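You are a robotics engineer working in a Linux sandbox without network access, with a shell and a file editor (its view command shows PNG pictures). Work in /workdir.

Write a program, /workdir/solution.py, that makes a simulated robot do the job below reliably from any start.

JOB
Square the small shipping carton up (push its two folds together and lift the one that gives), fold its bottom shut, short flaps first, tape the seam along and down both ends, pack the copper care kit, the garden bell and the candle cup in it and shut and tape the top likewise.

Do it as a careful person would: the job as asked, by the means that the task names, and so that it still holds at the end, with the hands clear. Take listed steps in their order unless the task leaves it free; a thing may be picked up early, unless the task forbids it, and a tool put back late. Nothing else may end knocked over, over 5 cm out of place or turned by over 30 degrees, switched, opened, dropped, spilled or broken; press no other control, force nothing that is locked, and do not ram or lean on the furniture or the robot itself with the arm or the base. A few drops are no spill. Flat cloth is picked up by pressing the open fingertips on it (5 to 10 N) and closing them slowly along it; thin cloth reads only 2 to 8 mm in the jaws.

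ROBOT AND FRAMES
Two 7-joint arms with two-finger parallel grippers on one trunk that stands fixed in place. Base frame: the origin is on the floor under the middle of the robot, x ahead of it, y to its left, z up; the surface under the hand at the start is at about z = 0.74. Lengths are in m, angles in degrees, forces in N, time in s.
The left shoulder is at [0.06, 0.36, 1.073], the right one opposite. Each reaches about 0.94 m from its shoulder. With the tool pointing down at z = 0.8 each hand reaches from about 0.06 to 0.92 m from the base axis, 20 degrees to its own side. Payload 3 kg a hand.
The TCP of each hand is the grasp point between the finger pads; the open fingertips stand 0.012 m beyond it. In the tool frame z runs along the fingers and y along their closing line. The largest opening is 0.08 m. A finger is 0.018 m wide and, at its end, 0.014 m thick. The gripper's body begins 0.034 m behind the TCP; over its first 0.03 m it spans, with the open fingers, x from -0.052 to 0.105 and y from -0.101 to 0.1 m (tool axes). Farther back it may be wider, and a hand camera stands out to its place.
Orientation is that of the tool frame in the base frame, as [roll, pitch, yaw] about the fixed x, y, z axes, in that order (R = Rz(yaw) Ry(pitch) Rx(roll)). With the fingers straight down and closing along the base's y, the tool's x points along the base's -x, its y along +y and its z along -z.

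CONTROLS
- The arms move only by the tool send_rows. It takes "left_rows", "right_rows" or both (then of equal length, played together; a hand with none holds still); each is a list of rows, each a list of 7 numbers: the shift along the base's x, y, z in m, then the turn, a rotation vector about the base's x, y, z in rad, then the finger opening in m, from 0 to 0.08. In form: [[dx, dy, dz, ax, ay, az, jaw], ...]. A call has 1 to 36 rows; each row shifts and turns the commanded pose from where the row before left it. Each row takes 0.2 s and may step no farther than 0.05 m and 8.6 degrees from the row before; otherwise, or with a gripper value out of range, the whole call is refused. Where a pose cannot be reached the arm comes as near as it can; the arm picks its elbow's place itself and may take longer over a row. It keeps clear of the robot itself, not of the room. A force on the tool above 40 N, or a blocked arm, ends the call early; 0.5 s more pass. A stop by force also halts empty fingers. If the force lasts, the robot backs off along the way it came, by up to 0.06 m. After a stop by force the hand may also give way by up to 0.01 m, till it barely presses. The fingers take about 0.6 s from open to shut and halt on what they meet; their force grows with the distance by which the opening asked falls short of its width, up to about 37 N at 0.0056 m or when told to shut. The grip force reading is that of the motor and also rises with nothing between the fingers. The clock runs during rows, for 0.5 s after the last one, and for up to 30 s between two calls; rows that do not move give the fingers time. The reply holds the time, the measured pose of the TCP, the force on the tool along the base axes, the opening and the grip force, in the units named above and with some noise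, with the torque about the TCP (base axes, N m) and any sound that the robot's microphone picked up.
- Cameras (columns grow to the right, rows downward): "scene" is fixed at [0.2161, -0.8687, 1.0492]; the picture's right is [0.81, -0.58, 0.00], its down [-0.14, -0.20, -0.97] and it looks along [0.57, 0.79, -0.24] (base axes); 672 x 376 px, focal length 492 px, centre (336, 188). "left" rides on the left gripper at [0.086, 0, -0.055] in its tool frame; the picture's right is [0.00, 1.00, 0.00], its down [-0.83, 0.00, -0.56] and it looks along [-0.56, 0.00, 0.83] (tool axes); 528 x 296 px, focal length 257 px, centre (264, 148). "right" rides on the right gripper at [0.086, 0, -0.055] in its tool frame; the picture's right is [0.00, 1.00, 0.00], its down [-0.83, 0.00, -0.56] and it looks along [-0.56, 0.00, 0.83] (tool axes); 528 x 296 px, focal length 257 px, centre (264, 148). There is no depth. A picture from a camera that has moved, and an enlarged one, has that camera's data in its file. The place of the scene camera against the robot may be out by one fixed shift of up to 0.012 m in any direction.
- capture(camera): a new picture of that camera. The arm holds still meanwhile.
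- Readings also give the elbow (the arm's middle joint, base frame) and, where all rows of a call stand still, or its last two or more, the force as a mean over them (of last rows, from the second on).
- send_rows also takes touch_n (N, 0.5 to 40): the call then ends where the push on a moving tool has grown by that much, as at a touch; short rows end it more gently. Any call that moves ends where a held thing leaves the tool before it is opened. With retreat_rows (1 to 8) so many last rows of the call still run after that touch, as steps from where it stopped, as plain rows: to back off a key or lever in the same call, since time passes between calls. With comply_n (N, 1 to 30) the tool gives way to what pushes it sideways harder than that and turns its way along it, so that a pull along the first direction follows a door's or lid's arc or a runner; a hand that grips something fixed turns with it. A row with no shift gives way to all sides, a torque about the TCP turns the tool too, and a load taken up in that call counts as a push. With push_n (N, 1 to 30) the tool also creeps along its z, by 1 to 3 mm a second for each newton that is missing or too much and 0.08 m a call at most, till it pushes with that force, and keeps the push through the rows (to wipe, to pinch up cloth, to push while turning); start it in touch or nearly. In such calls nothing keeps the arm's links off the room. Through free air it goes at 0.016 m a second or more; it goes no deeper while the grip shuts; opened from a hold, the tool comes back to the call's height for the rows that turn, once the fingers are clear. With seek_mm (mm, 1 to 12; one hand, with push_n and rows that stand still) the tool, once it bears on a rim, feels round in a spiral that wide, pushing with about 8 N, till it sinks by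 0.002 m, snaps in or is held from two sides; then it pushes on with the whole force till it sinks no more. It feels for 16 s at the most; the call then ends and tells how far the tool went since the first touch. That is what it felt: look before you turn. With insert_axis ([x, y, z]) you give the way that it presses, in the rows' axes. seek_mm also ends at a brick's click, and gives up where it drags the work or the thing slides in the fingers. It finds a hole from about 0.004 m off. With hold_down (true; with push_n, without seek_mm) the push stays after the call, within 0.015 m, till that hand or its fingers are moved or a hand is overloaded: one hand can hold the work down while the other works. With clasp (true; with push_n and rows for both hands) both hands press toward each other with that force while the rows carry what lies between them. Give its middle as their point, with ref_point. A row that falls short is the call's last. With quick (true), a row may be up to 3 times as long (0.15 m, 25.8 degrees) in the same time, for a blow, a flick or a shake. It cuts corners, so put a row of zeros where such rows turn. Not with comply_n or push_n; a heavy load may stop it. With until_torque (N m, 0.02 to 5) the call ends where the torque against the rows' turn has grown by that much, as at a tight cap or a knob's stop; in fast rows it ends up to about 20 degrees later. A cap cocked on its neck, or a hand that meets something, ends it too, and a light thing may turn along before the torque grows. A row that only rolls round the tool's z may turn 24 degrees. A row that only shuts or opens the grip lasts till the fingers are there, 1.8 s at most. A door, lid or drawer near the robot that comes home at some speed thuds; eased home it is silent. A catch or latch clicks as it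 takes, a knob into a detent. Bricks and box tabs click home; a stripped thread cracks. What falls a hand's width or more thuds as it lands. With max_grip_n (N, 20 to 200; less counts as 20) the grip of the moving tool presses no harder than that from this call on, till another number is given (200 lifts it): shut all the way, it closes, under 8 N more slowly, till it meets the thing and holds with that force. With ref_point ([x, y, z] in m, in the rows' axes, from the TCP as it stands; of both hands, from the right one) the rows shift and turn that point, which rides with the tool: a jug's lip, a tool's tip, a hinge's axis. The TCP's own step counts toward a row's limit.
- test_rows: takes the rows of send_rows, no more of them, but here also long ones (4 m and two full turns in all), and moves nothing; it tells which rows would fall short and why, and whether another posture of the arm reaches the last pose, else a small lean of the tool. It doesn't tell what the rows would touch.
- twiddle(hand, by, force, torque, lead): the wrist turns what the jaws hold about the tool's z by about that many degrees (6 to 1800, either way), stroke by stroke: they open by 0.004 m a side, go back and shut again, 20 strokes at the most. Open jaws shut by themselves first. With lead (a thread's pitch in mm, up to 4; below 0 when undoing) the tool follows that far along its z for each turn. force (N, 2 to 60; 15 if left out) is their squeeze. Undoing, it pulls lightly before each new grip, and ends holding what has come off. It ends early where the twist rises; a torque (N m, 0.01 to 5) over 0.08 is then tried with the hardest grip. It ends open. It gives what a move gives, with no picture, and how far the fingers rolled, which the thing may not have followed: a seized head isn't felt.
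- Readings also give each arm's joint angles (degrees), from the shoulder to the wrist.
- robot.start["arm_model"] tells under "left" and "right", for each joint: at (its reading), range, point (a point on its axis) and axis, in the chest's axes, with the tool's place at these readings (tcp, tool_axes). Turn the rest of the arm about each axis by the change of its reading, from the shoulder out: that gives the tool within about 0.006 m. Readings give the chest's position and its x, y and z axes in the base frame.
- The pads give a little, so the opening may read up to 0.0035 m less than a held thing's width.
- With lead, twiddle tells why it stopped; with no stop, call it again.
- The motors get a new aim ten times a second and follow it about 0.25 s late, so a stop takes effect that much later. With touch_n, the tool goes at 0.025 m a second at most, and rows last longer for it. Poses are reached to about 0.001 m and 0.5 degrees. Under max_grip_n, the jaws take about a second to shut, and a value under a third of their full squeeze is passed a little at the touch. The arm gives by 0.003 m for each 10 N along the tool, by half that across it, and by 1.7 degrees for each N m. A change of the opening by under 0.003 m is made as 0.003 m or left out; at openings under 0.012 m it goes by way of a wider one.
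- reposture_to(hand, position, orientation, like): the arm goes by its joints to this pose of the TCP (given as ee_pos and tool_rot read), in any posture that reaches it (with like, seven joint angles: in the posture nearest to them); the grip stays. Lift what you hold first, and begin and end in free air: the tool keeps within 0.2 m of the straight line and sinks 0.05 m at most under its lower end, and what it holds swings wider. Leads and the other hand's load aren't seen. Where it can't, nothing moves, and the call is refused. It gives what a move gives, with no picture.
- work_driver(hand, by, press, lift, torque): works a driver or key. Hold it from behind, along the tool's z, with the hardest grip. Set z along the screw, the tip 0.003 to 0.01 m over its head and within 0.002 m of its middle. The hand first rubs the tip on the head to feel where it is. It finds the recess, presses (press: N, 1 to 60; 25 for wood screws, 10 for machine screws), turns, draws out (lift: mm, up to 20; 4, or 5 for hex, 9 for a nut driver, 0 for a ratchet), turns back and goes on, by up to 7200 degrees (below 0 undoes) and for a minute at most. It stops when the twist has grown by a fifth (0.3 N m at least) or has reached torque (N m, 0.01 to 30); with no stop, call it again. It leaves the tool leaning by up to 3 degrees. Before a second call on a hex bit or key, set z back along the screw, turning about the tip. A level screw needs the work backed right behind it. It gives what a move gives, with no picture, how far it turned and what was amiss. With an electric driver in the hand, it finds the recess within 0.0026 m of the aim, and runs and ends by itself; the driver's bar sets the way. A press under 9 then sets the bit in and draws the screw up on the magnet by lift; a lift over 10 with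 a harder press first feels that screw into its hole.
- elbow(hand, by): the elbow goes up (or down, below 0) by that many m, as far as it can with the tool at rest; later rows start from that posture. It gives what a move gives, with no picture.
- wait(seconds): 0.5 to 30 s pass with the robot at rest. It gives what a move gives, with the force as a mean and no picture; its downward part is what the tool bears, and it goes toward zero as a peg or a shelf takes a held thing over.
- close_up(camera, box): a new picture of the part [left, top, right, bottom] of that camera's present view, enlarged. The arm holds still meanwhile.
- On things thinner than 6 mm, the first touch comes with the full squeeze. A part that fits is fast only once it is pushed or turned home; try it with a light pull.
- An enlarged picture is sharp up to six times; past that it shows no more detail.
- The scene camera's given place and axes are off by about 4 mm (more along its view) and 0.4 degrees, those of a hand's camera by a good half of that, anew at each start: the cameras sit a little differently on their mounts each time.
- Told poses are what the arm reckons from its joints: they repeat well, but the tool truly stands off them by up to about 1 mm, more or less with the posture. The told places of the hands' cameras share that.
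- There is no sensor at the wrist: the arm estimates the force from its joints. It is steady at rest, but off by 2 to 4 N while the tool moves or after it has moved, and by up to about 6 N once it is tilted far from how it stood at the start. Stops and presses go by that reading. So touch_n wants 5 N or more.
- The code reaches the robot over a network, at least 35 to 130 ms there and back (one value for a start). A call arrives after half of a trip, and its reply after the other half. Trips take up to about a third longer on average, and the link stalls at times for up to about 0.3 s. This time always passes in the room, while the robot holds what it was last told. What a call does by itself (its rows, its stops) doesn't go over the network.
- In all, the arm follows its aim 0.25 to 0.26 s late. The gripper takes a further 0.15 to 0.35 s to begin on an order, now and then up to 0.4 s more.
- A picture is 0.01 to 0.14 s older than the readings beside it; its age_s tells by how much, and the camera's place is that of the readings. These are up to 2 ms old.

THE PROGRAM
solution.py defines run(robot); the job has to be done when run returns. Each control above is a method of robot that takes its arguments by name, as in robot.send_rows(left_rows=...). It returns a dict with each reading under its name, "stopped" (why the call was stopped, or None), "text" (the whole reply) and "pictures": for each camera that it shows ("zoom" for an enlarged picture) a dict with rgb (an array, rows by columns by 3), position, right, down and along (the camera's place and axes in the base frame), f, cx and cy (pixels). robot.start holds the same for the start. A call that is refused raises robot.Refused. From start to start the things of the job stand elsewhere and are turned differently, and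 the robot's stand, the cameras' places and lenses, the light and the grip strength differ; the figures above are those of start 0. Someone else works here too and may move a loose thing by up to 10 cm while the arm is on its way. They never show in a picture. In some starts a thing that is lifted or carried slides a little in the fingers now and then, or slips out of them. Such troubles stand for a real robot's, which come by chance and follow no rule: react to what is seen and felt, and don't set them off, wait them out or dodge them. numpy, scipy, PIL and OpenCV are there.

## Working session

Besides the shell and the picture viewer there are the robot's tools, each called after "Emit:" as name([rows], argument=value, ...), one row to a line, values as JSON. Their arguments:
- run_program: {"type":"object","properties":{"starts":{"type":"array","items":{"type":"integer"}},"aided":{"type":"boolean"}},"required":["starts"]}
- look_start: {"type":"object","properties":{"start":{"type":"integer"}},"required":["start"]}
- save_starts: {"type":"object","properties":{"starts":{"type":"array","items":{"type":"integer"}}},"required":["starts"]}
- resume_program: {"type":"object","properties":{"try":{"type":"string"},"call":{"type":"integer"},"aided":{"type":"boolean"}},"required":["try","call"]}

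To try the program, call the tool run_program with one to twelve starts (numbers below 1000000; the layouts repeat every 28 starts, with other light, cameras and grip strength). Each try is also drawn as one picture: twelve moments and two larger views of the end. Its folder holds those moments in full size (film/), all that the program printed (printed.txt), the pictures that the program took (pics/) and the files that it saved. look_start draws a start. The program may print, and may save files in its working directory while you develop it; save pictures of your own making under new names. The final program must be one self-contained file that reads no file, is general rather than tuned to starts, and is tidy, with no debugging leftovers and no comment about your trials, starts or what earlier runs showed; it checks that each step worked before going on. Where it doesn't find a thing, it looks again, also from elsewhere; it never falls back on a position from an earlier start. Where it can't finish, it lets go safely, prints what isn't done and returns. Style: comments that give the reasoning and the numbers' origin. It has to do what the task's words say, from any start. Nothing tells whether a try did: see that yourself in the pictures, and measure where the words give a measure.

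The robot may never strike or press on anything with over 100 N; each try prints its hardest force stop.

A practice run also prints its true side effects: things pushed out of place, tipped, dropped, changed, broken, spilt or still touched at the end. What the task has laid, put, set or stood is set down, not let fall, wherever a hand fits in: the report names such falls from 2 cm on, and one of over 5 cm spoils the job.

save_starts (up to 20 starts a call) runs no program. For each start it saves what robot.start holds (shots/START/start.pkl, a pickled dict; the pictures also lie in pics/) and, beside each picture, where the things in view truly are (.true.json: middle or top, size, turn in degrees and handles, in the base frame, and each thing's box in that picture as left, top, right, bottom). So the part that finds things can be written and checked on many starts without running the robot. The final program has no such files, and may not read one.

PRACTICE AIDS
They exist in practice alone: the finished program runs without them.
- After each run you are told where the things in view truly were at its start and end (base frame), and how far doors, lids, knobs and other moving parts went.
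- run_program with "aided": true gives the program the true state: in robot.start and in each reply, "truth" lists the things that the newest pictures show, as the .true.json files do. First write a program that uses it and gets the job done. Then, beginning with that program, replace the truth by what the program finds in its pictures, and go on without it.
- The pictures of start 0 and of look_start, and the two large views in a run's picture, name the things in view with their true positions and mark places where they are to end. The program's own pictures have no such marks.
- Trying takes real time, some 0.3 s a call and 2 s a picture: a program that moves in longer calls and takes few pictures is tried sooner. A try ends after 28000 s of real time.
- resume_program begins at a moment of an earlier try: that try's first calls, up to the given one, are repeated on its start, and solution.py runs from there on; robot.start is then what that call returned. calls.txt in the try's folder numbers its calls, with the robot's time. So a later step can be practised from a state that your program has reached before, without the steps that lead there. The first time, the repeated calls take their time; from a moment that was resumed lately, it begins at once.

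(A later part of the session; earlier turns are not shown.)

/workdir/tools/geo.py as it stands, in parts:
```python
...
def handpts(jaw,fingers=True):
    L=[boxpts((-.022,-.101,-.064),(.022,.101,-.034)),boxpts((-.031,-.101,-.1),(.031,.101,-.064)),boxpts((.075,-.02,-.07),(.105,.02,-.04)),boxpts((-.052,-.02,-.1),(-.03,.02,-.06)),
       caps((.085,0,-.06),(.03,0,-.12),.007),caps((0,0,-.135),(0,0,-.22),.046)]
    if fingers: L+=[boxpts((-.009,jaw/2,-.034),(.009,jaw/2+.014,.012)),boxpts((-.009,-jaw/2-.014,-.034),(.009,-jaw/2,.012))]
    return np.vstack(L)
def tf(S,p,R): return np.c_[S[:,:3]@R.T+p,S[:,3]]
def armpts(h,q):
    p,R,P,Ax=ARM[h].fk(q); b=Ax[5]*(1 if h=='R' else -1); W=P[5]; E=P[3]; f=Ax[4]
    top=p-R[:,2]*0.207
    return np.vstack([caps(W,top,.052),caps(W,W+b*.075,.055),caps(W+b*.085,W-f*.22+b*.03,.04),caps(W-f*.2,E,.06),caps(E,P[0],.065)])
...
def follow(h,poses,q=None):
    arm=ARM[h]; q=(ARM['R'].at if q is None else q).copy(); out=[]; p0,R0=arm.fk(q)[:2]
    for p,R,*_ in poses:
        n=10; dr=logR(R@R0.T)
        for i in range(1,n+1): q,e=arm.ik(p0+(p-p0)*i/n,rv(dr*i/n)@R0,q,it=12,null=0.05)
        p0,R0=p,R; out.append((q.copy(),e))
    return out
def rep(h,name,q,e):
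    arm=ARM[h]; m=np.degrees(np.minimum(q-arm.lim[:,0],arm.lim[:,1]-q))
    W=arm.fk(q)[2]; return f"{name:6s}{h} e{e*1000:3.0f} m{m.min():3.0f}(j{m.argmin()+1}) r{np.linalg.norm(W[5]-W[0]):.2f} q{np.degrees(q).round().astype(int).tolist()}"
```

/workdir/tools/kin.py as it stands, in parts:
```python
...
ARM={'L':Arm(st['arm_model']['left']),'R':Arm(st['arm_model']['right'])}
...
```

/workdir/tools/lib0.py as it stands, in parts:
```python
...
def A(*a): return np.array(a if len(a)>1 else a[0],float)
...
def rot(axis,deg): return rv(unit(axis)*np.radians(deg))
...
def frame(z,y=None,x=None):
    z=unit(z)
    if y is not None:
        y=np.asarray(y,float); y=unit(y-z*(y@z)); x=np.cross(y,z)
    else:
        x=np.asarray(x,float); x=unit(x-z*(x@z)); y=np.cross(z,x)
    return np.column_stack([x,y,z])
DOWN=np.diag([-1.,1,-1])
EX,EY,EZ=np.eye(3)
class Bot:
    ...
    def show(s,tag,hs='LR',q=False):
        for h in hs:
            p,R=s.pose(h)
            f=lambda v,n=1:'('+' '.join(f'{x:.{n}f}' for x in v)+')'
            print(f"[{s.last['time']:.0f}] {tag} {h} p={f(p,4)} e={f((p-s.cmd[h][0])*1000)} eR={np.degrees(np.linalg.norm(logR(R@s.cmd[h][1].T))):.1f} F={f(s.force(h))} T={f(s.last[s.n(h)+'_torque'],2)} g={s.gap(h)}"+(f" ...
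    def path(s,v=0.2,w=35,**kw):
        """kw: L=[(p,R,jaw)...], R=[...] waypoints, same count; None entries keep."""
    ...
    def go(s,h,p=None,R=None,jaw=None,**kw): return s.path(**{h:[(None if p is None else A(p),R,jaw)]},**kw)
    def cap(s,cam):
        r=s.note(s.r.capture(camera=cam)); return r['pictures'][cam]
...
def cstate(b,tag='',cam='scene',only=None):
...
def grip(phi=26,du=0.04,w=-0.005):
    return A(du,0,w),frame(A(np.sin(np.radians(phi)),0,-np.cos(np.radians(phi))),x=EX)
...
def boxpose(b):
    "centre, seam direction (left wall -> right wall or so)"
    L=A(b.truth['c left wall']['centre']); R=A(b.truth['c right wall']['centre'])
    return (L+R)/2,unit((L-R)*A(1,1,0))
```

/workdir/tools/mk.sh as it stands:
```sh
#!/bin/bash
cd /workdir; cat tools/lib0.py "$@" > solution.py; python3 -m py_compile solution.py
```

```bash
cd /workdir; cat tools/kin.py tools/geo.py tools/k5.py; cat ex/e12.py
```

```text
import numpy as np,pickle
from scipy.spatial.transform import Rotation as Rot
from scipy.optimize import least_squares
def rod(a,t):
    x,y,z=a;K=np.array([[0,-z,y],[z,0,-x],[-y,x,0]]);return np.eye(3)+np.sin(t)*K+(1-np.cos(t))*K@K
class Arm:
    def __init__(s,m,chest=(0,0,1.073)):
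        s.at=np.radians(m['at']);s.lim=np.radians(m['range']);s.pt=np.array(m['point'])+chest
        s.ax=np.array(m['axis']);s.ax/=np.linalg.norm(s.ax,axis=1)[:,None]
        s.tcp=np.array(m['tcp'])+chest;s.R=Rot.from_matrix(np.array(m['tool_axes']).T).as_matrix()
    def fk(s,q):
        R=np.eye(3);t=np.zeros(3);P=[];Ax=[]
        for i in range(7):
            P.append(R@s.pt[i]+t);Ax.append(R@s.ax[i])
            Ri=rod(s.ax[i],q[i]-s.at[i]);t=R@(s.pt[i]-Ri@s.pt[i])+t;R=R@Ri
        return R@s.tcp+t,R@s.R,np.array(P),np.array(Ax)
    def ik(s,p,R,q0,it=60,null=0.1):
        q=q0.copy();mid=s.lim.mean(1);half=(s.lim[:,1]-s.lim[:,0])/2
        for k in range(it):
            pp,RR,P,Ax=s.fk(q)
            e=np.r_[p-pp,0.3*Rot.from_matrix(R@RR.T).as_rotvec()]
            if np.linalg.norm(e)<2e-4 and k>3:break
            J=np.vstack([np.cross(Ax,pp-P).T,0.3*Ax.T])
            Jp=J.T@np.linalg.inv(J@J.T+1e-4*np.eye(6))
            u=(q-mid)/half
            dq=Jp@e+(np.eye(7)-Jp@J)@(-null*u**5)
            n=np.abs(dq).max()
            if n>0.3:dq*=0.3/n
            q=np.clip(q+dq,s.lim[:,0]+0.01,s.lim[:,1]-0.01)
        return q,np.linalg.norm(e)
    def best(s,p,R,n=12,seed=0):
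        rng=np.random.default_rng(seed);out=[]
        for k in range(n):
            q0=s.at if k==0 else s.at+rng.normal(0,1,7)*[.5,.4,.7,.4,1.2,.7,1.5]
            q0=np.clip(q0,s.lim[:,0]+.1,s.lim[:,1]-.1)
            q,e=s.ik(p,R,q0)
            if e<1e-3:
                m=np.minimum(q-s.lim[:,0],s.lim[:,1]-q).min();out.append((np.degrees(m),np.degrees(q)))
        out.sort(key=lambda x:-x[0]);return out
st=pickle.load(open('/workdir/shots/0/start.pkl','rb'))
ARM={'L':Arm(st['arm_model']['left']),'R':Arm(st['arm_model']['right'])}
if __name__=='__main__':
    np.set_printoptions(precision=4,suppress=True)
    print(ARM['R'].fk(np.radians([-19.4,38.4,-7,85.2,4.5,57.2,-28.5]))[:2])
    for h in 'LR':
        print(ARM[h].fk(np.radians([0,0,0,90,0,90,0])))
import sys; sys.path.insert(0,'/workdir/tools')
from kin import *
from lib0 import *
def boxpts(lo,hi,st=0.012):
    g=[np.linspace(a,b,max(2,int((b-a)/st)+2)) for a,b in zip(lo,hi)]
    P=np.stack(np.meshgrid(*g,indexing='ij'),-1).reshape(-1,3)
    m=(np.isclose(P,lo)|np.isclose(P,hi)).any(1); return np.c_[P[m],np.zeros(m.sum())]
def caps(a,b,r,n=8): return np.c_[np.linspace(a,b,n),np.full(n,r)]
def handpts(jaw,fingers=True):
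    L=[boxpts((-.022,-.101,-.064),(.022,.101,-.034)),boxpts((-.031,-.101,-.1),(.031,.101,-.064)),boxpts((.075,-.02,-.07),(.105,.02,-.04)),boxpts((-.052,-.02,-.1),(-.03,.02,-.06)),
       caps((.085,0,-.06),(.03,0,-.12),.007),caps((0,0,-.135),(0,0,-.22),.046)]
    if fingers: L+=[boxpts((-.009,jaw/2,-.034),(.009,jaw/2+.014,.012)),boxpts((-.009,-jaw/2-.014,-.034),(.009,-jaw/2,.012))]
    return np.vstack(L)
def tf(S,p,R): return np.c_[S[:,:3]@R.T+p,S[:,3]]
def armpts(h,q):
    p,R,P,Ax=ARM[h].fk(q); b=Ax[5]*(1 if h=='R' else -1); W=P[5]; E=P[3]; f=Ax[4]
    top=p-R[:,2]*0.207
    return np.vstack([caps(W,top,.052),caps(W,W+b*.075,.055),caps(W+b*.085,W-f*.22+b*.03,.04),caps(W-f*.2,E,.06),caps(E,P[0],.065)])
def gunpts():
    a=np.linspace(0,6.28,24); L=[boxpts((-.06,-.011,-.019),(.075,.011,.019))]
    for w in (-.027,0,.027):
        L+=[np.c_[.132+.053*np.cos(a),.028+.053*np.sin(a),a*0+w,a*0],np.c_[.2368+.012*np.cos(a),-.0324+.012*np.sin(a),a*0+w,a*0],caps((.15,-.03,w),(.2255,-.0074,w),0.001)]
    return np.vstack(L)
from scipy.spatial.distance import cdist
def dist(S,T): return (cdist(S[:,:3],T[:,:3])-S[:,3,None]-T[None,:,3]).min()
def follow(h,poses,q=None):
    arm=ARM[h]; q=(ARM['R'].at if q is None else q).copy(); out=[]; p0,R0=arm.fk(q)[:2]
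    for p,R,*_ in poses:
        n=10; dr=logR(R@R0.T)
        for i in range(1,n+1): q,e=arm.ik(p0+(p-p0)*i/n,rv(dr*i/n)@R0,q,it=12,null=0.05)
        p0,R0=p,R; out.append((q.copy(),e))
    return out
def rep(h,name,q,e):
    arm=ARM[h]; m=np.degrees(np.minimum(q-arm.lim[:,0],arm.lim[:,1]-q))
    W=arm.fk(q)[2]; return f"{name:6s}{h} e{e*1000:3.0f} m{m.min():3.0f}(j{m.argmin()+1}) r{np.linalg.norm(W[5]-W[0]):.2f} q{np.degrees(q).round().astype(int).tolist()}"
from geo import *
def swivel(arm,q):
    P=arm.fk(q)[2]; ax=unit(P[5]-P[0]); up=unit(EZ-ax*ax[2]); side=np.cross(ax,up); E=P[3]-P[0]
    return np.arctan2(E@side,E@up)
def iks(arm,p,R,sw,q0):
    def f(q):
        pp,RR,_,_=arm.fk(q); return np.r_[pp-p,0.3*logR(RR@R.T),0.1*(swivel(arm,q)-sw)]
    r=least_squares(f,q0,max_nfev=60); return r.x,np.linalg.norm(r.fun)
if __name__=='__main__':
  arm=ARM['R']
  for phi in (26,):
   g=grip(phi)
   for cx,cy,psi in ((0.68,-0.1,0),(0.68,0.0,0),(0.68,-0.05,-15),(0.66,-0.05,-30)):
    for zt in (0.855,0.93):
        print('==',phi,cx,cy,psi,zt)
        s=rot(EZ,psi)@EX; C=A(cx,cy,zt)
        def gp(x,z,th=0): return gtool(gunG(s,th),C+s*x+EZ*z,g)
        ps=[gp(.13,-.06,5),gp(0,.01,10),gp(-.114,.01,12),gp(-.124,.005,30),gp(-.126,0,48),gp(-.122,-.06,48)]
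        for sw in (-20,0,20,40):
            q=np.radians([-10,60,10,60,60,70,-100]); o=[]
            for p,R in ps:
                q,e=iks(arm,p,R,np.radians(sw),q); d=np.degrees(q).round().astype(int); o.append(f"[{d[3]:3d},{d[4]:3d},{d[5]:3d},{d[6]:4d}]"+('!' if e>1e-3 else ' '))
            print(f'{sw:4d}',''.join(o))
def run(robot):
    b=Bot(robot)
    P,a,l,C,RR=square(b)
    def C2(th,dr,sh=0): t=np.radians(th); r=0.15+dr; return P(0,-0.11-r*np.cos(t)-sh,0.0036+r*np.sin(t))
    b.go('L',b.cmd['L'][0]+EZ*0.002)
    b.path(R=[(tcp(C2(t,d),RR),) for t,d in zip((45,60,75,90,97),(-.001,-.002,-.003,-.006,-.010))],v=0.08)
    b.show(97); cstate(b,97,only='wall')
    b.go('L',b.cmd['L'][0]+l*0.05+EZ*0.02,v=0.1); b.show('free'); cstate(b,'free',only='wall'); b.go('L',b.cmd['L'][0]+l*0.15+EZ*0.25)
    for T in (1,5,10,20,30):
        sh=-(A(b.truth['c']['centre'])-P(0,0,0))@l
        if T>1: b.path(R=[(tcp(C2(th,d,sh),RR),) for th,d in ((50,0.03),(50,0),(70,-0.003),(90,-0.006))],v=0.15)
        b.path(R=[(tcp(C2(th,d,sh),RR),) for th,d in ((110,-.006),(125,-.005))],v=0.1)
        b.note(robot.wait(seconds=T)); b.show(T,'R'); cstate(b,'held',only='left wall'); sh=-(A(b.truth['c']['centre'])-P(0,0,0))@l
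        b.path(R=[(tcp(C2(th,d,sh),RR),) for th,d in ((110,-0.003),(90,-0.003),(70,0),(50,0.002),(45,0.03))],v=0.15); cstate(b,'rel',only='left wall')
    b.note(robot.wait(seconds=30)); cstate(b,'rel',only='wall')
```

View /workdir/start0/pics/000_scene.png

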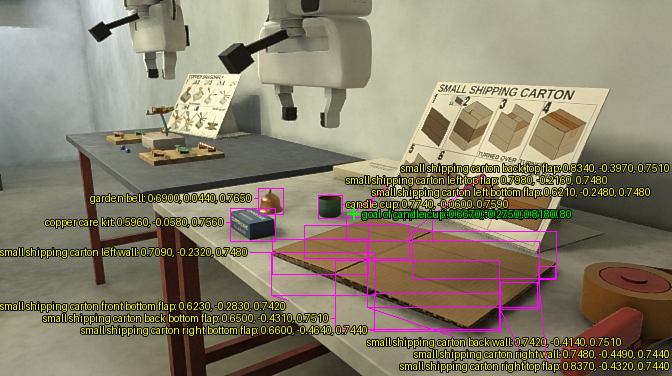

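```bash
cd /workdir; ls runs | tail -5; tail -12 runs/043_start20/calls.txt; tail -12 runs/043_start20/printed.txt; ls runs/043_start20 runs/043_start20/film
```

```text
040_start20
041_start20
042_start20
043_start20
044_start20
155 239.7 s send_rows
156 240.7 s send_rows
157 241.7 s send_rows
158 241.8 s close_up
159 243.6 s send_rows
160 245.1 s send_rows
161 246.3 s send_rows
162 247.3 s send_rows
163 248.3 s send_rows
164 250.1 s send_rows
165 252.2 s send_rows
166 252.3 s close_up
[237] (-0.114, -0.03, 64) R p=(0.3989 -0.1166 1.0137) e=(-1.4 -0.1 -1.8) eR=1.0 F=(-1.4 2.0 -1.7) T=(-0.04 0.86 -0.04) g=0.023 q=(-14 -29 38 170 127 69 -207)
[238] (-0.113, -0.038, 64) R p=(0.3994 -0.1166 1.0055) e=(-1.9 -0.1 -2.0) eR=1.0 F=(-2.2 1.9 -2.7) T=(-0.09 0.82 -0.31) g=0.023 q=(-20 -29 43 170 128 72 -208)
[240] (-0.112, -0.046, 64) R p=(0.4006 -0.1162 0.9978) e=(-1.7 0.3 -1.7) eR=0.9 F=(-1.6 2.3 -3.2) T=(-0.06 0.86 -0.47) g=0.0232 q=(-26 -30 50 170 130 75 -208)
[241] (-0.111, -0.054, 63) R p=(0.4031 -0.1158 0.9924) e=(-2.3 0.7 -1.9) eR=0.8 F=(-1.8 2.6 -2.0) T=(-0.10 0.85 -0.28) g=0.0234 q=(-29 -28 52 169 130 75 -208)
[242] (-0.11, -0.062, 62) R p=(0.4062 -0.1164 0.9876) e=(-2.2 0.1 -1.5) eR=0.6 F=(-0.8 2.3 -3.8) T=(0.14 0.78 -0.14) g=0.0236 q=(-31 -27 53 168 129 75 -208)
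[244] (-0.124, 50) R p=(0.4221 -0.1159 1.0182) e=(-1.0 0.6 -1.2) eR=0.6 F=(1.7 1.1 -4.3) T=(0.01 0.18 -0.26) g=0.0221 q=(-29 -31 49 164 120 72 -189)
[245] (-0.126, 44) R p=(0.4359 -0.1169 1.0316) e=(-1.7 -0.4 -0.6) eR=0.3 F=(3.3 1.1 -3.5) T=(0.11 0.36 -0.07) g=0.0221 q=(-30 -30 48 161 114 71 -180)
[246] (-0.127, 40) R p=(0.4470 -0.1163 1.0388) e=(-1.3 0.2 -0.9) eR=0.6 F=(1.8 1.2 -4.1) T=(0.11 0.14 -0.38) g=0.0221 q=(-31 -29 47 158 111 71 -175)
[247] (-0.128, 37) R p=(0.4558 -0.1160 1.0433) e=(-0.6 0.5 -1.5) eR=0.4 F=(1.3 2.0 -3.0) T=(-0.11 0.21 -0.43) g=0.0221 q=(-32 -27 47 156 108 70 -170)
[248] (-0.129, 34) R p=(0.4627 -0.1168 1.0482) e=(-2.1 -0.3 -1.2) eR=0.4 F=(-0.9 2.4 -2.4) T=(-0.05 0.41 -0.39) g=0.0221 q=(-33 -26 47 154 105 70 -166)
[250] (-0.16, 34) R p=(0.4328 -0.1166 1.0478) e=(-1.0 -0.1 -1.6) eR=0.6 F=(3.6 1.4 -2.6) T=(-0.08 0.33 -0.11) g=0.0221 q=(-29 -33 45 160 107 73 -165)
   NOTE heard: snap
runs/043_start20:
calls.txt
film
film.png
pics
printed.txt
solution.py

runs/043_start20/film:
00_202s.png
01_203s.png
02_203s.png
03_214s.png
04_214s.png
05_227s.png
06_227s.png
07_240s.png
08_240s.png
09_252s.png
10_252s.png
11_252s.png
```

View /workdir/runs/043_start20/film.png

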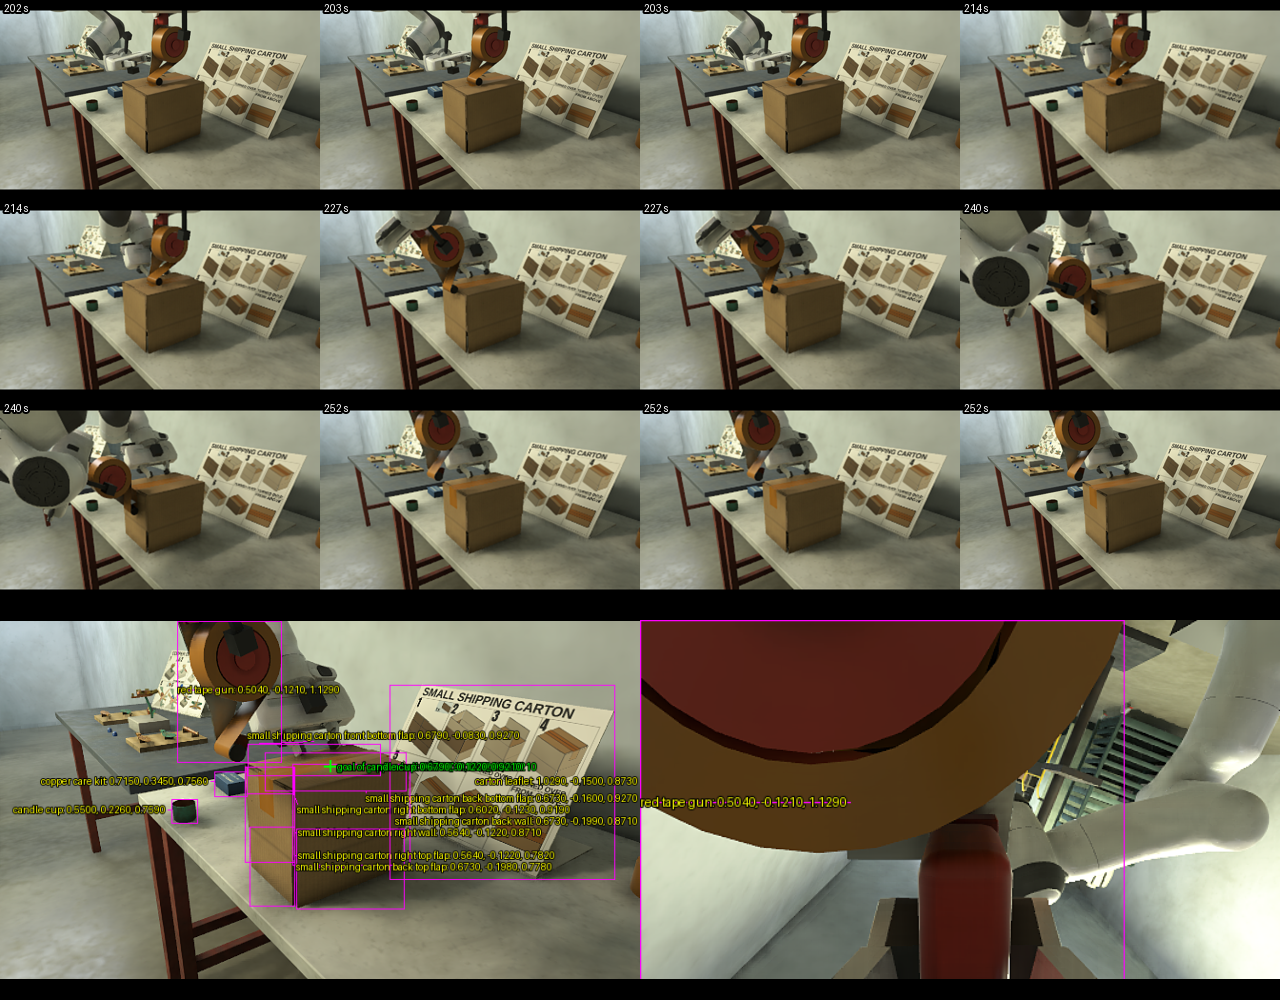

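```bash
cd /workdir; cat > tools/k6.py <<'E'
from geo import *
for h in 'LR': print(h,np.degrees(ARM[h].lim).round().tolist())
def flip_pose(h,c,ang,tilt,gap,half=0.0786,hc=0.10):
    sg=1 if h=='L' else -1
    Q=rot(EY,ang)
    R0=rot(EX,-sg*(90-tilt))@frame(-EZ,x=sg*EY)   # camera low when ang=0
    R=Q@R0
    tip=c+EY*sg*(half+gap+0.009*abs(np.sin(np.radians(tilt))))
    return tip-R@A(0,0,0.012),R
for cy in (-0.12,-0.05):
  for h in 'LR':
    q=np.radians([0,-5,0,130,0,47,0])
    seq=[(0,25,0.10,0.03),(0,25,0.10,0),(0,20,0.15,0),(45,10,0.2,0),(90,0,0.2,0),(135,-8,0.2,0),(180,-12,0.15,0),(180,-12,0.09,0)]
    ps=[(A(0.6,cy+(0.25 if h=='L' else -0.25),1.0),DOWN)]+[flip_pose(h,A(0.68,cy,0.74+z),a,t,g) for a,t,z,g in seq]
    for (qq,e),s,(p,R) in zip(follow(h,ps,q),[0]+seq,ps):
        S=np.vstack([tf(handpts(0.03),p,R),armpts(h,qq)])
        print(rep(h,str(s),qq,e),'low %.3f'%((S[:,2]-S[:,3]).min()-0.74), 'arm low %.3f'%((armpts(h,qq)[:,2]-armpts(h,qq)[:,3]).min()-0.74))
E
cd tools; python3 k6.py
```

```text
L [[-164.0, 164.0], [-99.0, 99.0], [-164.0, 164.0], [6.0, 174.0], [-164.0, 164.0], [-33.0, 179.0], [-209.0, 119.0]]
R [[-164.0, 164.0], [-99.0, 99.0], [-164.0, 164.0], [6.0, 174.0], [-164.0, 164.0], [-33.0, 179.0], [-209.0, 119.0]]
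0     L e  0 m 59(j4) r0.52 q[12, 11, 11, 115, -3, 54, 25] low 0.248 arm low 0.268
(0, 25, 0.1, 0.03)L e  0 m 29(j2) r0.58 q[-27, 70, 60, 100, 26, 25, -112] low 0.027 arm low 0.057
(0, 25, 0.1, 0)L e  0 m 30(j2) r0.59 q[-22, 69, 58, 97, 30, 25, -113] low 0.027 arm low 0.057
(0, 20, 0.15, 0)L e  0 m 33(j2) r0.58 q[-25, 66, 61, 99, 36, 28, -116] low 0.069 arm low 0.102
(45, 10, 0.2, 0)L e  0 m 36(j2) r0.61 q[-23, 63, 57, 93, 50, 47, -80] low 0.116 arm low 0.116
(90, 0, 0.2, 0)L e  0 m 37(j2) r0.59 q[-23, 62, 56, 96, 67, 47, -48] low 0.097 arm low 0.097
(135, -8, 0.2, 0)L e  0 m 44(j2) r0.58 q[-21, 55, 53, 100, 77, 41, -7] low 0.113 arm low 0.113
(180, -12, 0.15, 0)L e  0 m 44(j2) r0.60 q[-13, 55, 42, 95, 70, 46, 44] low 0.068 arm low 0.068
(180, -12, 0.09, 0)L e  0 m 37(j2) r0.61 q[-10, 62, 39, 90, 70, 47, 40] low 0.004 arm low 0.004
0     R e  0 m 49(j4) r0.47 q[-1, 3, -1, 125, 0, 51, -1] low 0.248 arm low 0.268
(0, 25, 0.1, 0.03)R e  0 m 56(j2) r0.57 q[-20, 43, 18, 103, 61, 64, -138] low 0.027 arm low 0.141
(0, 25, 0.1, 0)R e  0 m 56(j2) r0.57 q[-18, 43, 20, 103, 63, 61, -138] low 0.027 arm low 0.141
(0, 20, 0.15, 0)R e  0 m 59(j2) r0.56 q[-22, 40, 23, 104, 64, 66, -137] low 0.069 arm low 0.173
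(45, 10, 0.2, 0)R e  0 m 56(j2) r0.59 q[-23, 43, 22, 97, 65, 84, -90] low 0.116 arm low 0.175
(90, 0, 0.2, 0)R e  0 m 57(j2) r0.57 q[-23, 42, 21, 102, 75, 84, -51] low 0.099 arm low 0.148
(135, -8, 0.2, 0)R e  0 m 63(j2) r0.55 q[-22, 36, 20, 108, 79, 76, -7] low 0.114 arm low 0.170
(180, -12, 0.15, 0)R e  0 m 57(j2) r0.57 q[-17, 42, 15, 102, 72, 76, 39] low 0.114 arm low 0.144
(180, -12, 0.09, 0)R e  0 m 49(j2) r0.58 q[-16, 50, 15, 98, 71, 74, 35] low 0.054 arm low 0.084
0     L e  0 m 53(j4) r0.49 q[8, 7, 8, 121, -1, 52, 17] low 0.248 arm low 0.268
(0, 25, 0.1, 0.03)L e  0 m 45(j2) r0.57 q[-23, 54, 43, 102, 53, 40, -129] low 0.027 arm low 0.044
(0, 25, 0.1, 0)L e  0 m 44(j2) r0.58 q[-20, 55, 44, 100, 54, 38, -129] low 0.027 arm low 0.046
(0, 20, 0.15, 0)L e  0 m 47(j2) r0.57 q[-23, 52, 47, 102, 57, 42, -129] low 0.069 arm low 0.087
(45, 10, 0.2, 0)L e  0 m 47(j2) r0.59 q[-23, 52, 44, 96, 61, 60, -86] low 0.099 arm low 0.099
(90, 0, 0.2, 0)L e  0 m 47(j2) r0.58 q[-24, 52, 44, 100, 74, 60, -50] low 0.075 arm low 0.075
(135, -8, 0.2, 0)L e  0 m 53(j2) r0.56 q[-22, 46, 43, 105, 81, 53, -7] low 0.094 arm low 0.094
(180, -12, 0.15, 0)L e  0 m 50(j2) r0.58 q[-16, 49, 36, 99, 72, 54, 42] low 0.057 arm low 0.057
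(180, -12, 0.09, 0)L e  0 m 43(j2) r0.59 q[-14, 56, 33, 96, 72, 54, 38] low -0.006 arm low -0.006
0     R e  0 m 49(j4) r0.47 q[3, 4, 3, 125, 0, 51, 7] low 0.248 arm low 0.268
(0, 25, 0.1, 0.03)R e  0 m 55(j2) r0.57 q[-18, 44, 25, 103, 63, 57, -137] low 0.027 arm low 0.141
(0, 25, 0.1, 0)R e  0 m 54(j2) r0.57 q[-17, 45, 27, 103, 64, 54, -136] low 0.027 arm low 0.141
(0, 20, 0.15, 0)R e  0 m 57(j2) r0.56 q[-20, 42, 30, 104, 66, 58, -135] low 0.069 arm low 0.173
(45, 10, 0.2, 0)R e  0 m 55(j2) r0.59 q[-21, 44, 28, 98, 66, 76, -89] low 0.116 arm low 0.175
(90, 0, 0.2, 0)R e  0 m 55(j2) r0.57 q[-22, 44, 29, 103, 77, 75, -51] low 0.099 arm low 0.148
(135, -8, 0.2, 0)R e  0 m 61(j2) r0.55 q[-21, 38, 28, 108, 82, 68, -7] low 0.114 arm low 0.170
(180, -12, 0.15, 0)R e  0 m 56(j2) r0.57 q[-16, 43, 23, 103, 74, 68, 40] low 0.114 arm low 0.144
(180, -12, 0.09, 0)R e  0 m 48(j2) r0.58 q[-15, 51, 22, 99, 73, 67, 36] low 0.054 arm low 0.084
```

```bash
cd /workdir; grep '<' runs/031_start20/printed.txt | cut -c1-200; echo; grep '<' runs/032_start20/printed.txt | cut -c1-200; echo; grep -h -E '^\[' runs/033_start20/printed.txt | head -12; cat runs/043_start20/calls.txt | tail -2
```

```text
  <0> c=[0.604, -0.091, 0.871] yaw=-90.0 tilt=90 bbf=0.0 fbf=0.2 lbf=-0.0 rbf=0.0 
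  <(0, 0.055)> c=[0.604, -0.097, 0.872] yaw=-90.0 tilt=90 fbf=0.2 lbf=15.9 rbf=15.5 
  <(0.03, 0.04)> c=[0.604, -0.098, 0.871] yaw=-90.0 tilt=90 fbf=0.2 lbf=50.8 rbf=49.5 
  <(0.03, 0.0)> c=[0.604, -0.098, 0.871] yaw=-90.0 tilt=90 fbf=0.8 lbf=86.3 rbf=89.2 
  <(0.03, -0.02)> c=[0.604, -0.098, 0.871] yaw=-90.0 tilt=90 fbf=1.5 lbf=119.6 rbf=121.2 
  <(0.025, -0.036)> c=[0.604, -0.098, 0.871] yaw=-90.0 tilt=90 fbf=1.5 lbf=141.3 rbf=142.6 
  <(0.018, -0.036, 0.04)> c=[0.605, -0.096, 0.871] yaw=-91.0 tilt=90 fbf=1.4 lbf=150.4 rbf=157.8 
  <(0.012, -0.036, 0.025)> c=[0.604, -0.096, 0.871] yaw=-91.0 tilt=90 fbf=1.5 lbf=158.8 rbf=166.3 
  <(0.008, -0.036, 0.014)> c=[0.605, -0.096, 0.871] yaw=-91.0 tilt=90 fbf=1.7 lbf=167.5 rbf=172.0 
  <rel> c=[0.606, -0.097, 0.871] yaw=-93.0 tilt=90 bbf=0.0 fbf=0.8 lbf=106.5 rbf=107.1 
  <rel10> c=[0.606, -0.097, 0.871] yaw=-93.0 tilt=90 bbf=0.0 fbf=0.8 lbf=106.5 rbf=107.1 

  <0> c=[0.606, -0.097, 0.871] yaw=-93.0 tilt=90 bbf=0.0 fbf=0.8 lbf=106.5 rbf=107.1 
  <yawed> c=[0.683, -0.044, 0.871] yaw=-180.0 tilt=90 bbf=-0.1 fbf=0.8 lbf=93.4 rbf=97.2 
  <(-0.005, 0.05)> c=[0.683, -0.044, 0.872] yaw=180.0 tilt=90 bbf=8.5 fbf=8.5 lbf=93.4 rbf=97.2 
  <(0.025, 0.04)> c=[0.684, -0.044, 0.871] yaw=-180.0 tilt=90 bbf=36.2 fbf=36.1 lbf=93.4 rbf=97.2 
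  <(0.045, 0.02)> c=[0.684, -0.044, 0.871] yaw=-180.0 tilt=90 bbf=66.6 fbf=65.7 lbf=93.4 rbf=97.2 
  <(0.05, 0.003)> c=[0.684, -0.044, 0.871] yaw=-180.0 tilt=90 bbf=87.6 fbf=85.4 lbf=93.4 rbf=97.2 
  <(0.05, 0.0)> c=[0.684, -0.044, 0.871] yaw=-180.0 tilt=90 bbf=90.5 fbf=88.0 lbf=93.4 rbf=97.2 
  <rel> c=[0.683, -0.045, 0.871] yaw=-180.0 tilt=90 bbf=53.2 fbf=51.9 lbf=93.4 rbf=97.2 
  <S> c=[0.683, -0.045, 0.871] yaw=-180.0 tilt=90 bbf=53.1 fbf=51.9 lbf=93.4 rbf=97.2 
  <S> c=[0.683, -0.045, 0.871] yaw=-180.0 tilt=90 bbf=72.1 fbf=72.2 lbf=93.3 rbf=97.1 
  <S> c=[0.683, -0.044, 0.871] yaw=-180.0 tilt=90 bbf=83.3 fbf=83.5 lbf=93.3 rbf=97.1 
  <S> c=[0.683, -0.045, 0.871] yaw=-180.0 tilt=90 bbf=84.4 fbf=84.5 lbf=93.3 rbf=97.1 

[ 0.68   -0.1215  0.871 ] [1.     0.0045 0.    ]
[147] hold L p=(0.6024 -0.1226 0.9433) e=(0.0 -0.3 7.3) eR=0.3 F=(-1.0 3.5 21.7) T=(0.25 0.32 -0.04) g=0.0596
[160] pre R p=(0.6754 -0.5331 0.8648) e=(0.9 -0.7 0.8) eR=0.2 F=(0.5 0.8 -0.2) T=(-0.08 0.07 -0.20) g=0.0502 q=(-61 38 40 121 -41 11 -181)
[163] at R p=(0.6747 -0.5325 0.7666) e=(0.2 -0.1 2.6) eR=0.4 F=(-1.5 0.1 4.6) T=(0.04 0.10 -0.33) g=0.0502
[164] shut R p=(0.6749 -0.5326 0.7663) e=(0.4 -0.2 2.3) eR=0.4 F=(-1.7 0.2 5.9) T=(-0.21 0.15 -0.38) g=0.0221
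[174] over R p=(0.7918 -0.3231 1.1805) e=(0.0 0.0 0.0) eR=0.0 F=(-0.1 0.7 -2.0) T=(-0.29 0.16 -0.32) g=0.022 q=(-20 58 52 26 -9 105 -127)
[178] by R p=(0.8535 -0.1155 1.0722) e=(1.1 0.2 0.3) eR=0.6 F=(1.4 1.3 -2.8) T=(-0.07 0.23 -0.22) g=0.022 q=(-14 68 52 43 17 70 -88)
[179] 0.128 L p=(0.6024 -0.1238 0.9431) e=(0.0 -1.5 7.1) eR=0.3 F=(-0.5 3.4 23.2) T=(0.00 0.49 0.03) g=0.0596
[179] 0.128 R p=(0.8417 -0.1156 1.0730) e=(1.3 0.2 1.1) eR=0.6 F=(1.1 1.5 -2.8) T=(-0.27 -0.01 -0.38) g=0.022
[180] 0.124 L p=(0.6024 -0.1238 0.9431) e=(0.0 -1.5 7.1) eR=0.3 F=(-0.2 3.4 23.0) T=(0.02 0.50 0.04) g=0.0596
[180] 0.124 R p=(0.8378 -0.1155 1.0718) e=(1.4 0.3 -0.1) eR=0.8 F=(3.6 2.1 -1.7) T=(-0.30 -0.35 -0.11) g=0.022
[181] 0.12 L p=(0.6024 -0.1238 0.9431) e=(0.0 -1.5 7.1) eR=0.2 F=(0.0 3.5 22.8) T=(0.00 0.49 0.05) g=0.0596
165 252.2 s send_rows
166 252.3 s close_up
```

```bash
cd /workdir; grep gun runs/033_start20/printed.txt | cut -c1-200; cat runs/033_start20/pics/*right.true.json 2>/dev/null | head -c 1500; ls runs/033_start20/pics | head -30; tail -3 runs/043_start20/printed.txt
```

```text
 gun shut H [-0.6 -0.6 -3.6] C [92.8 18.  -0.9] 10.0 1 gap 0.0221 25.5
 gun up H [-0.1  0.3 -3.6] C [93.1 18.3 -1.3] 10.0 1 gap 0.022 24.9
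 gun by H [ 0.2 -0.2 -3.4] C [93.4 17.1 -1.6] -77.0 89 gap 0.022 24.6
116_scene.json
116_scene.png
117_scene.json
117_scene.png
119_scene.json
119_scene.png
121_right.json
121_right.png
130_right.json
130_right.png
133_right.json
133_right.png
138_right.json
138_right.png
140_scene.json
140_scene.png
142_scene.json
142_scene.png
144_scene.json
144_scene.png
146_scene.json
146_scene.png
[248] (-0.129, 34) R p=(0.4627 -0.1168 1.0482) e=(-2.1 -0.3 -1.2) eR=0.4 F=(-0.9 2.4 -2.4) T=(-0.05 0.41 -0.39) g=0.0221 q=(-33 -26 47 154 105 70 -166)
[250] (-0.16, 34) R p=(0.4328 -0.1166 1.0478) e=(-1.0 -0.1 -1.6) eR=0.6 F=(3.6 1.4 -2.6) T=(-0.08 0.33 -0.11) g=0.0221 q=(-29 -33 45 160 107 73 -165)
   NOTE heard: snap
```

```bash
cd /workdir; cat > ex/e31.py <<'E'
def flip_pose(h,c,ang,tilt,gap,half=0.0786):
    sg=1 if h=='L' else -1
    R=rot(EY,ang)@rot(EX,-sg*(90-tilt))@frame(-EZ,x=sg*EY)
    tip=c+EY*sg*(half+gap+0.009*abs(np.sin(np.radians(tilt))))
    return tip-R@A(0,0,0.012),R,0.05
def run(robot):
    b=Bot(robot); b.jaw['R']=0; b.scene=b.cap('scene'); cstate(b,'0',cam='scene')
    C,s=boxpose(b); print(C,s)
    b.go('L',b.cmd['L'][0]+EZ*0.06+EY*0.05); b.go('L',A(0.6,0.2,1.05),DOWN)
    g=grip(); G=frame(EZ,x=rot(EZ,10)@EX); R=G@g[1]; p=A(0.6747,-0.5325,0.764)
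    b.path(R=[(A(0.55,-0.4,1.15),)]); b.show('mid','R',True)
    b.path(R=[(p+EZ*0.15,R)]); b.show('over','R',True)
    b.path(R=[(p+EZ*0.012,)],v=0.1); b.path(R=[(p+EZ*0.001,)],v=0.03); b.show('down','R',True); b.go('R',jaw=0.05); b.go('R',p+EZ*0.15)
    b.go('R',A(0.62,-0.4,1.0),rot(EZ,90)@DOWN); b.show('clear','R',True)
    c=lambda z:A(C[0],C[1],0.74+z)
    def both(seq,**k): return b.path(**{h:[flip_pose(h,c(z),a,t,g) for a,t,z,g in seq] for h in 'LR'},**k)
    both([(0,35,0.2,0.06),(0,35,0.093,0.02)]); b.show('pre',q=True)
    both([(0,35,0.093,-0.0035)],v=0.02); b.show('clasp',q=True); cstate(b,'clasp',only='xx')
    both([(0,35,0.13,-0.0035),(20,25,0.17,-0.0035),(45,14,0.19,-0.0035),(90,0,0.2,-0.0035)],v=0.1,w=25); b.show('mid',q=True); cstate(b,'mid',only='xx')
    both([(135,-14,0.19,-0.0035),(160,-22,0.17,-0.0035),(180,-28,0.13,-0.0035)],v=0.1,w=25); b.show('turned',q=True); cstate(b,'turned',only='xx')
    both([(180,-28,0.098,-0.0035)],v=0.04); b.show('down',q=True); cstate(b,'down',only='xx')
    both([(180,-28,0.098,0.02)],v=0.03); both([(180,-28,0.25,0.08)]); cstate(b,'free')
    b.path(L=[(A(0.62,0.15,1.08),rot(EZ,-90)@DOWN)],R=[(A(0.62,-0.39,1.08),rot(EZ,90)@DOWN)]); b.show('end',q=True); cstate(b,'end'); print(boxpose(b),b.truth['c inside'])
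E
tools/mk.sh ex/e31.py
```

```text
(no output)
```

Emit:
resume_program(try="043_start20", call=166, aided=true)

```text
start 20: the program crashed; ended at 303 s after 25 calls; force stops 0; side effects: none; picture: runs/045_start20/film.png
truly, at the start (base frame, m): small shipping carton middle [0.69, -0.075, 0.742], turned -90.0 degrees; copper care kit middle [0.715, 0.345, 0.756], turned 86.0 degrees; small shipping carton inside top [0.64, -0.075, 0.818], turned -90.0 degrees; garden bell middle [0.826, 0.197, 0.765], turned -48.0 degrees; candle cup middle [0.55, 0.226, 0.759], turned -122.0 degrees; small shipping carton back bottom flap middle [0.596, -0.225, 0.751], turned to 0.0 degrees (shut 90.0, open 0.0); small shipping carton right bottom flap middle [0.6, -0.26, 0.744], turned to -0.0 degrees (shut 90.0, open 0.0); small shipping carton front bottom flap middle [0.596, -0.075, 0.742], turned to 0.0 degrees (shut 90.0, open 0.0); small shipping carton back wall middle [0.69, -0.225, 0.751], turned to 178.0 degrees (shut 90.0, open 0.0); small shipping carton left bottom flap middle [0.6, -0.04, 0.748], turned to 0.0 degrees (shut 90.0, open 0.0); small shipping carton right wall middle [0.69, -0.26, 0.744], turned to 2.0 degrees (shut 90.0, open 0.0); small shipping carton left wall middle [0.69, -0.04, 0.748], turned to 2.0 degrees (shut 90.0, open 0.0); small shipping carton back top flap middle [0.784, -0.225, 0.751], turned to 0.0 degrees (shut 90.0, open 0.0); small shipping carton right top flap middle [0.78, -0.26, 0.744], turned to -0.0 degrees (shut 90.0, open 0.0); small shipping carton front top flap middle [0.784, -0.075, 0.742], turned to 0.0 degrees (shut 90.0, open 0.0); small shipping carton left top flap middle [0.78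, -0.04, 0.748], turned to 0.0 degrees (shut 90.0, open 0.0)
truly, at the end (base frame, m): small shipping carton middle [0.674, -0.044, 0.797], turned 0.0 degrees; copper care kit middle [0.715, 0.345, 0.756], turned 86.0 degrees; candle cup middle [0.55, 0.226, 0.759], turned -122.0 degrees; small shipping carton front top flap middle [0.674, -0.045, 0.891], turned to 0.5 degrees (shut 90.0, open 0.0); small shipping carton back top flap middle [0.68, -0.198, 0.891], turned to 0.5 degrees (shut 90.0, open 0.0); small shipping carton left top flap middle [0.565, -0.121, 0.887], turned to -0.0 degrees (shut 90.0, open 0.0); small shipping carton back wall middle [0.68, -0.198, 0.797], turned to 92.6 degrees (shut 90.0, open 0.0); red tape gun middle [0.725, -0.505, 0.769], turned 10.0 degrees; small shipping carton right top flap middle [0.789, -0.121, 0.887], turned to 0.0 degrees (shut 90.0, open 0.0); small shipping carton left wall middle [0.565, -0.121, 0.797], turned to 87.4 degrees (shut 90.0, open 0.0); small shipping carton front bottom flap middle [0.674, -0.083, 0.742], turned to 90.3 degrees (shut 90.0, open 0.0); small shipping carton back bottom flap middle [0.68, -0.16, 0.742], turned to 90.0 degrees (shut 90.0, open 0.0); small shipping carton right wall middle [0.789, -0.121, 0.797], turned to 87.4 degrees (shut 90.0, open 0.0); small shipping carton left bottom flap middle [0.603, -0.12, 0.747], turned to 91.8 degrees (shut 90.0, open 0.0); small shipping carton right bottom flap middle [0.751, -0.123, 0.748], turned to 93.9 degrees (shut 90.0, open 0.0)
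truly, parts that move: small shipping carton back bottom flap turns from 90 (shut) to 0 (open) degrees: 0 at the start, 0 to 90.4 on the way, 90 at the end; small shipping carton right bottom flap turns from 90 (shut) to 0 (open) degrees: -0 at the start, -0 to 97.1 on the way, 93.9 at the end; small shipping carton front bottom flap turns from 90 (shut) to 0 (open) degrees: 0 at the start, 0 to 90.4 on the way, 90.3 at the end; small shipping carton back wall turns from 90 (shut) to 0 (open) degrees: 178 at the start, 92.6 to 178 on the way, 92.6 at the end; small shipping carton left bottom flap turns from 90 (shut) to 0 (open) degrees: 0 at the start, 0 to 93.3 on the way, 91.8 at the end; small shipping carton right wall turns from 90 (shut) to 0 (open) degrees: 2 at the start, 2 to 87.4 on the way, 87.4 at the end; small shipping carton left wall turns from 90 (shut) to 0 (open) degrees: 2 at the start, 2 to 87.4 on the way, 87.4 at the end; small shipping carton back top flap turns from 90 (shut) to 0 (open) degrees: 0 at the start, 0 to 1.2 on the way, 0.5 at the end
76 0.8307) e=(1.6 4.3 -9.2) eR=0.7 F=(-0.9 9.5 1.6) T=(-0.36 0.35 0.22) g=0.0499 q=(-12 59 46 96 35 26 -110)
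[281] clasp R p=(0.6757 -0.2150 0.8398) e=(-0.3 -2.9 -0.1) eR=0.5 F=(1.0 -4.9 2.0) T=(-0.25 -0.24 -0.40) g=0.0499 q=(-36 48 42 108 38 43 -123)
  <clasp> c=[0.68, -0.045, 0.871] yaw=180.0 tilt=90 
[286] mid L p=(0.6780 -0.0299 0.9312) e=(2.0 5.0 -8.8) eR=1.0 F=(-0.6 11.0 1.8) T=(-0.57 0.39 0.25) g=0.0502 q=(-23 63 54 95 68 48 -49)
[286] mid R p=(0.6757 -0.2134 0.9383) e=(-0.3 -4.3 -1.7) eR=1.0 F=(2.1 -5.6 -2.7) T=(-0.16 -0.04 -0.42) g=0.0506 q=(-40 49 42 104 64 72 -47)
  <mid> c=[0.719, -0.047, 0.922] yaw=6.0 tilt=88 
[291] turned L p=(0.6766 -0.0277 0.8660) e=(0.6 4.4 -9.6) eR=0.3 F=(-1.6 8.4 -1.1) T=(-0.54 0.21 0.10) g=0.05 q=(-5 51 36 96 62 37 54)
[291] turned R p=(0.6764 -0.2147 0.8752) e=(0.4 -2.8 -0.4) eR=0.7 F=(2.4 -2.5 2.3) T=(-0.23 0.00 -0.18) g=0.05 q=(-24 40 28 106 57 57 48)
  <turned> c=[0.666, -0.048, 0.819] yaw=-1.0 tilt=86 
[293] down L p=(0.6771 -0.0280 0.8352) e=(1.1 4.1 -8.4) eR=0.5 F=(-2.0 7.5 0.0) T=(-0.68 0.14 0.26) g=0.0499 q=(-5 54 36 94 62 36 52)
[293] down R p=(0.6755 -0.2156 0.8442) e=(-0.5 -3.7 0.6) eR=0.5 F=(2.0 -5.1 2.1) T=(-0.10 0.30 -0.21) g=0.0499 q=(-24 43 27 105 57 56 45)
  <down> c=[0.675, -0.046, 0.797] yaw=0.0 tilt=89 
  <free> c=[0.674, -0.044, 0.797] yaw=0.0 tilt=90 bbf=90.0 btf=0.5 bw=92.6 fbf=90.3 ftf=0.5 lbf=91.8 ltf=-0.0 lw=87.4 rbf=93.9 rtf=0.0 rw=87.4 
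[303] end L p=(0.6195 0.1521 1.0694) e=(-0.5 2.1 -10.6) eR=0.4 F=(-2.6 2.4 2.3) T=(-0.12 -0.27 -0.07) g=0.0499 q=(-24 13 48 107 -10 65 -62)
[303] end R p=(0.6178 -0.3894 1.0776) e=(-2.2 0.6 -2.4) eR=0.5 F=(-0.3 0.1 0.3) T=(-0.13 -0.04 -0.23) g=0.05 q=(-42 2 40 116 -1 63 -92)
  <end> c=[0.674, -0.044, 0.797] yaw=0.0 tilt=90 bbf=90.0 btf=0.5 bw=92.6 fbf=90.3 ftf=0.5 lbf=91.8 ltf=-0.0 lw=87.4 rbf=93.9 rtf=0.0 rw=87.4 
Traceback (most recent call last):
  File "solution.py", line 185, in run
    b.path(L=[(A(0.62,0.15,1.08),rot(EZ,-90)@DOWN)],R=[(A(0.62,-0.39,1.08),rot(EZ,90)@DOWN)]); b.show('end',q=True); cstate(b,'end'); print(boxpose(b),b.truth['c inside'])
                                                                                                                                                       ~~~~~~~^^^^^^^^^^^^
KeyError: 'c inside'
```

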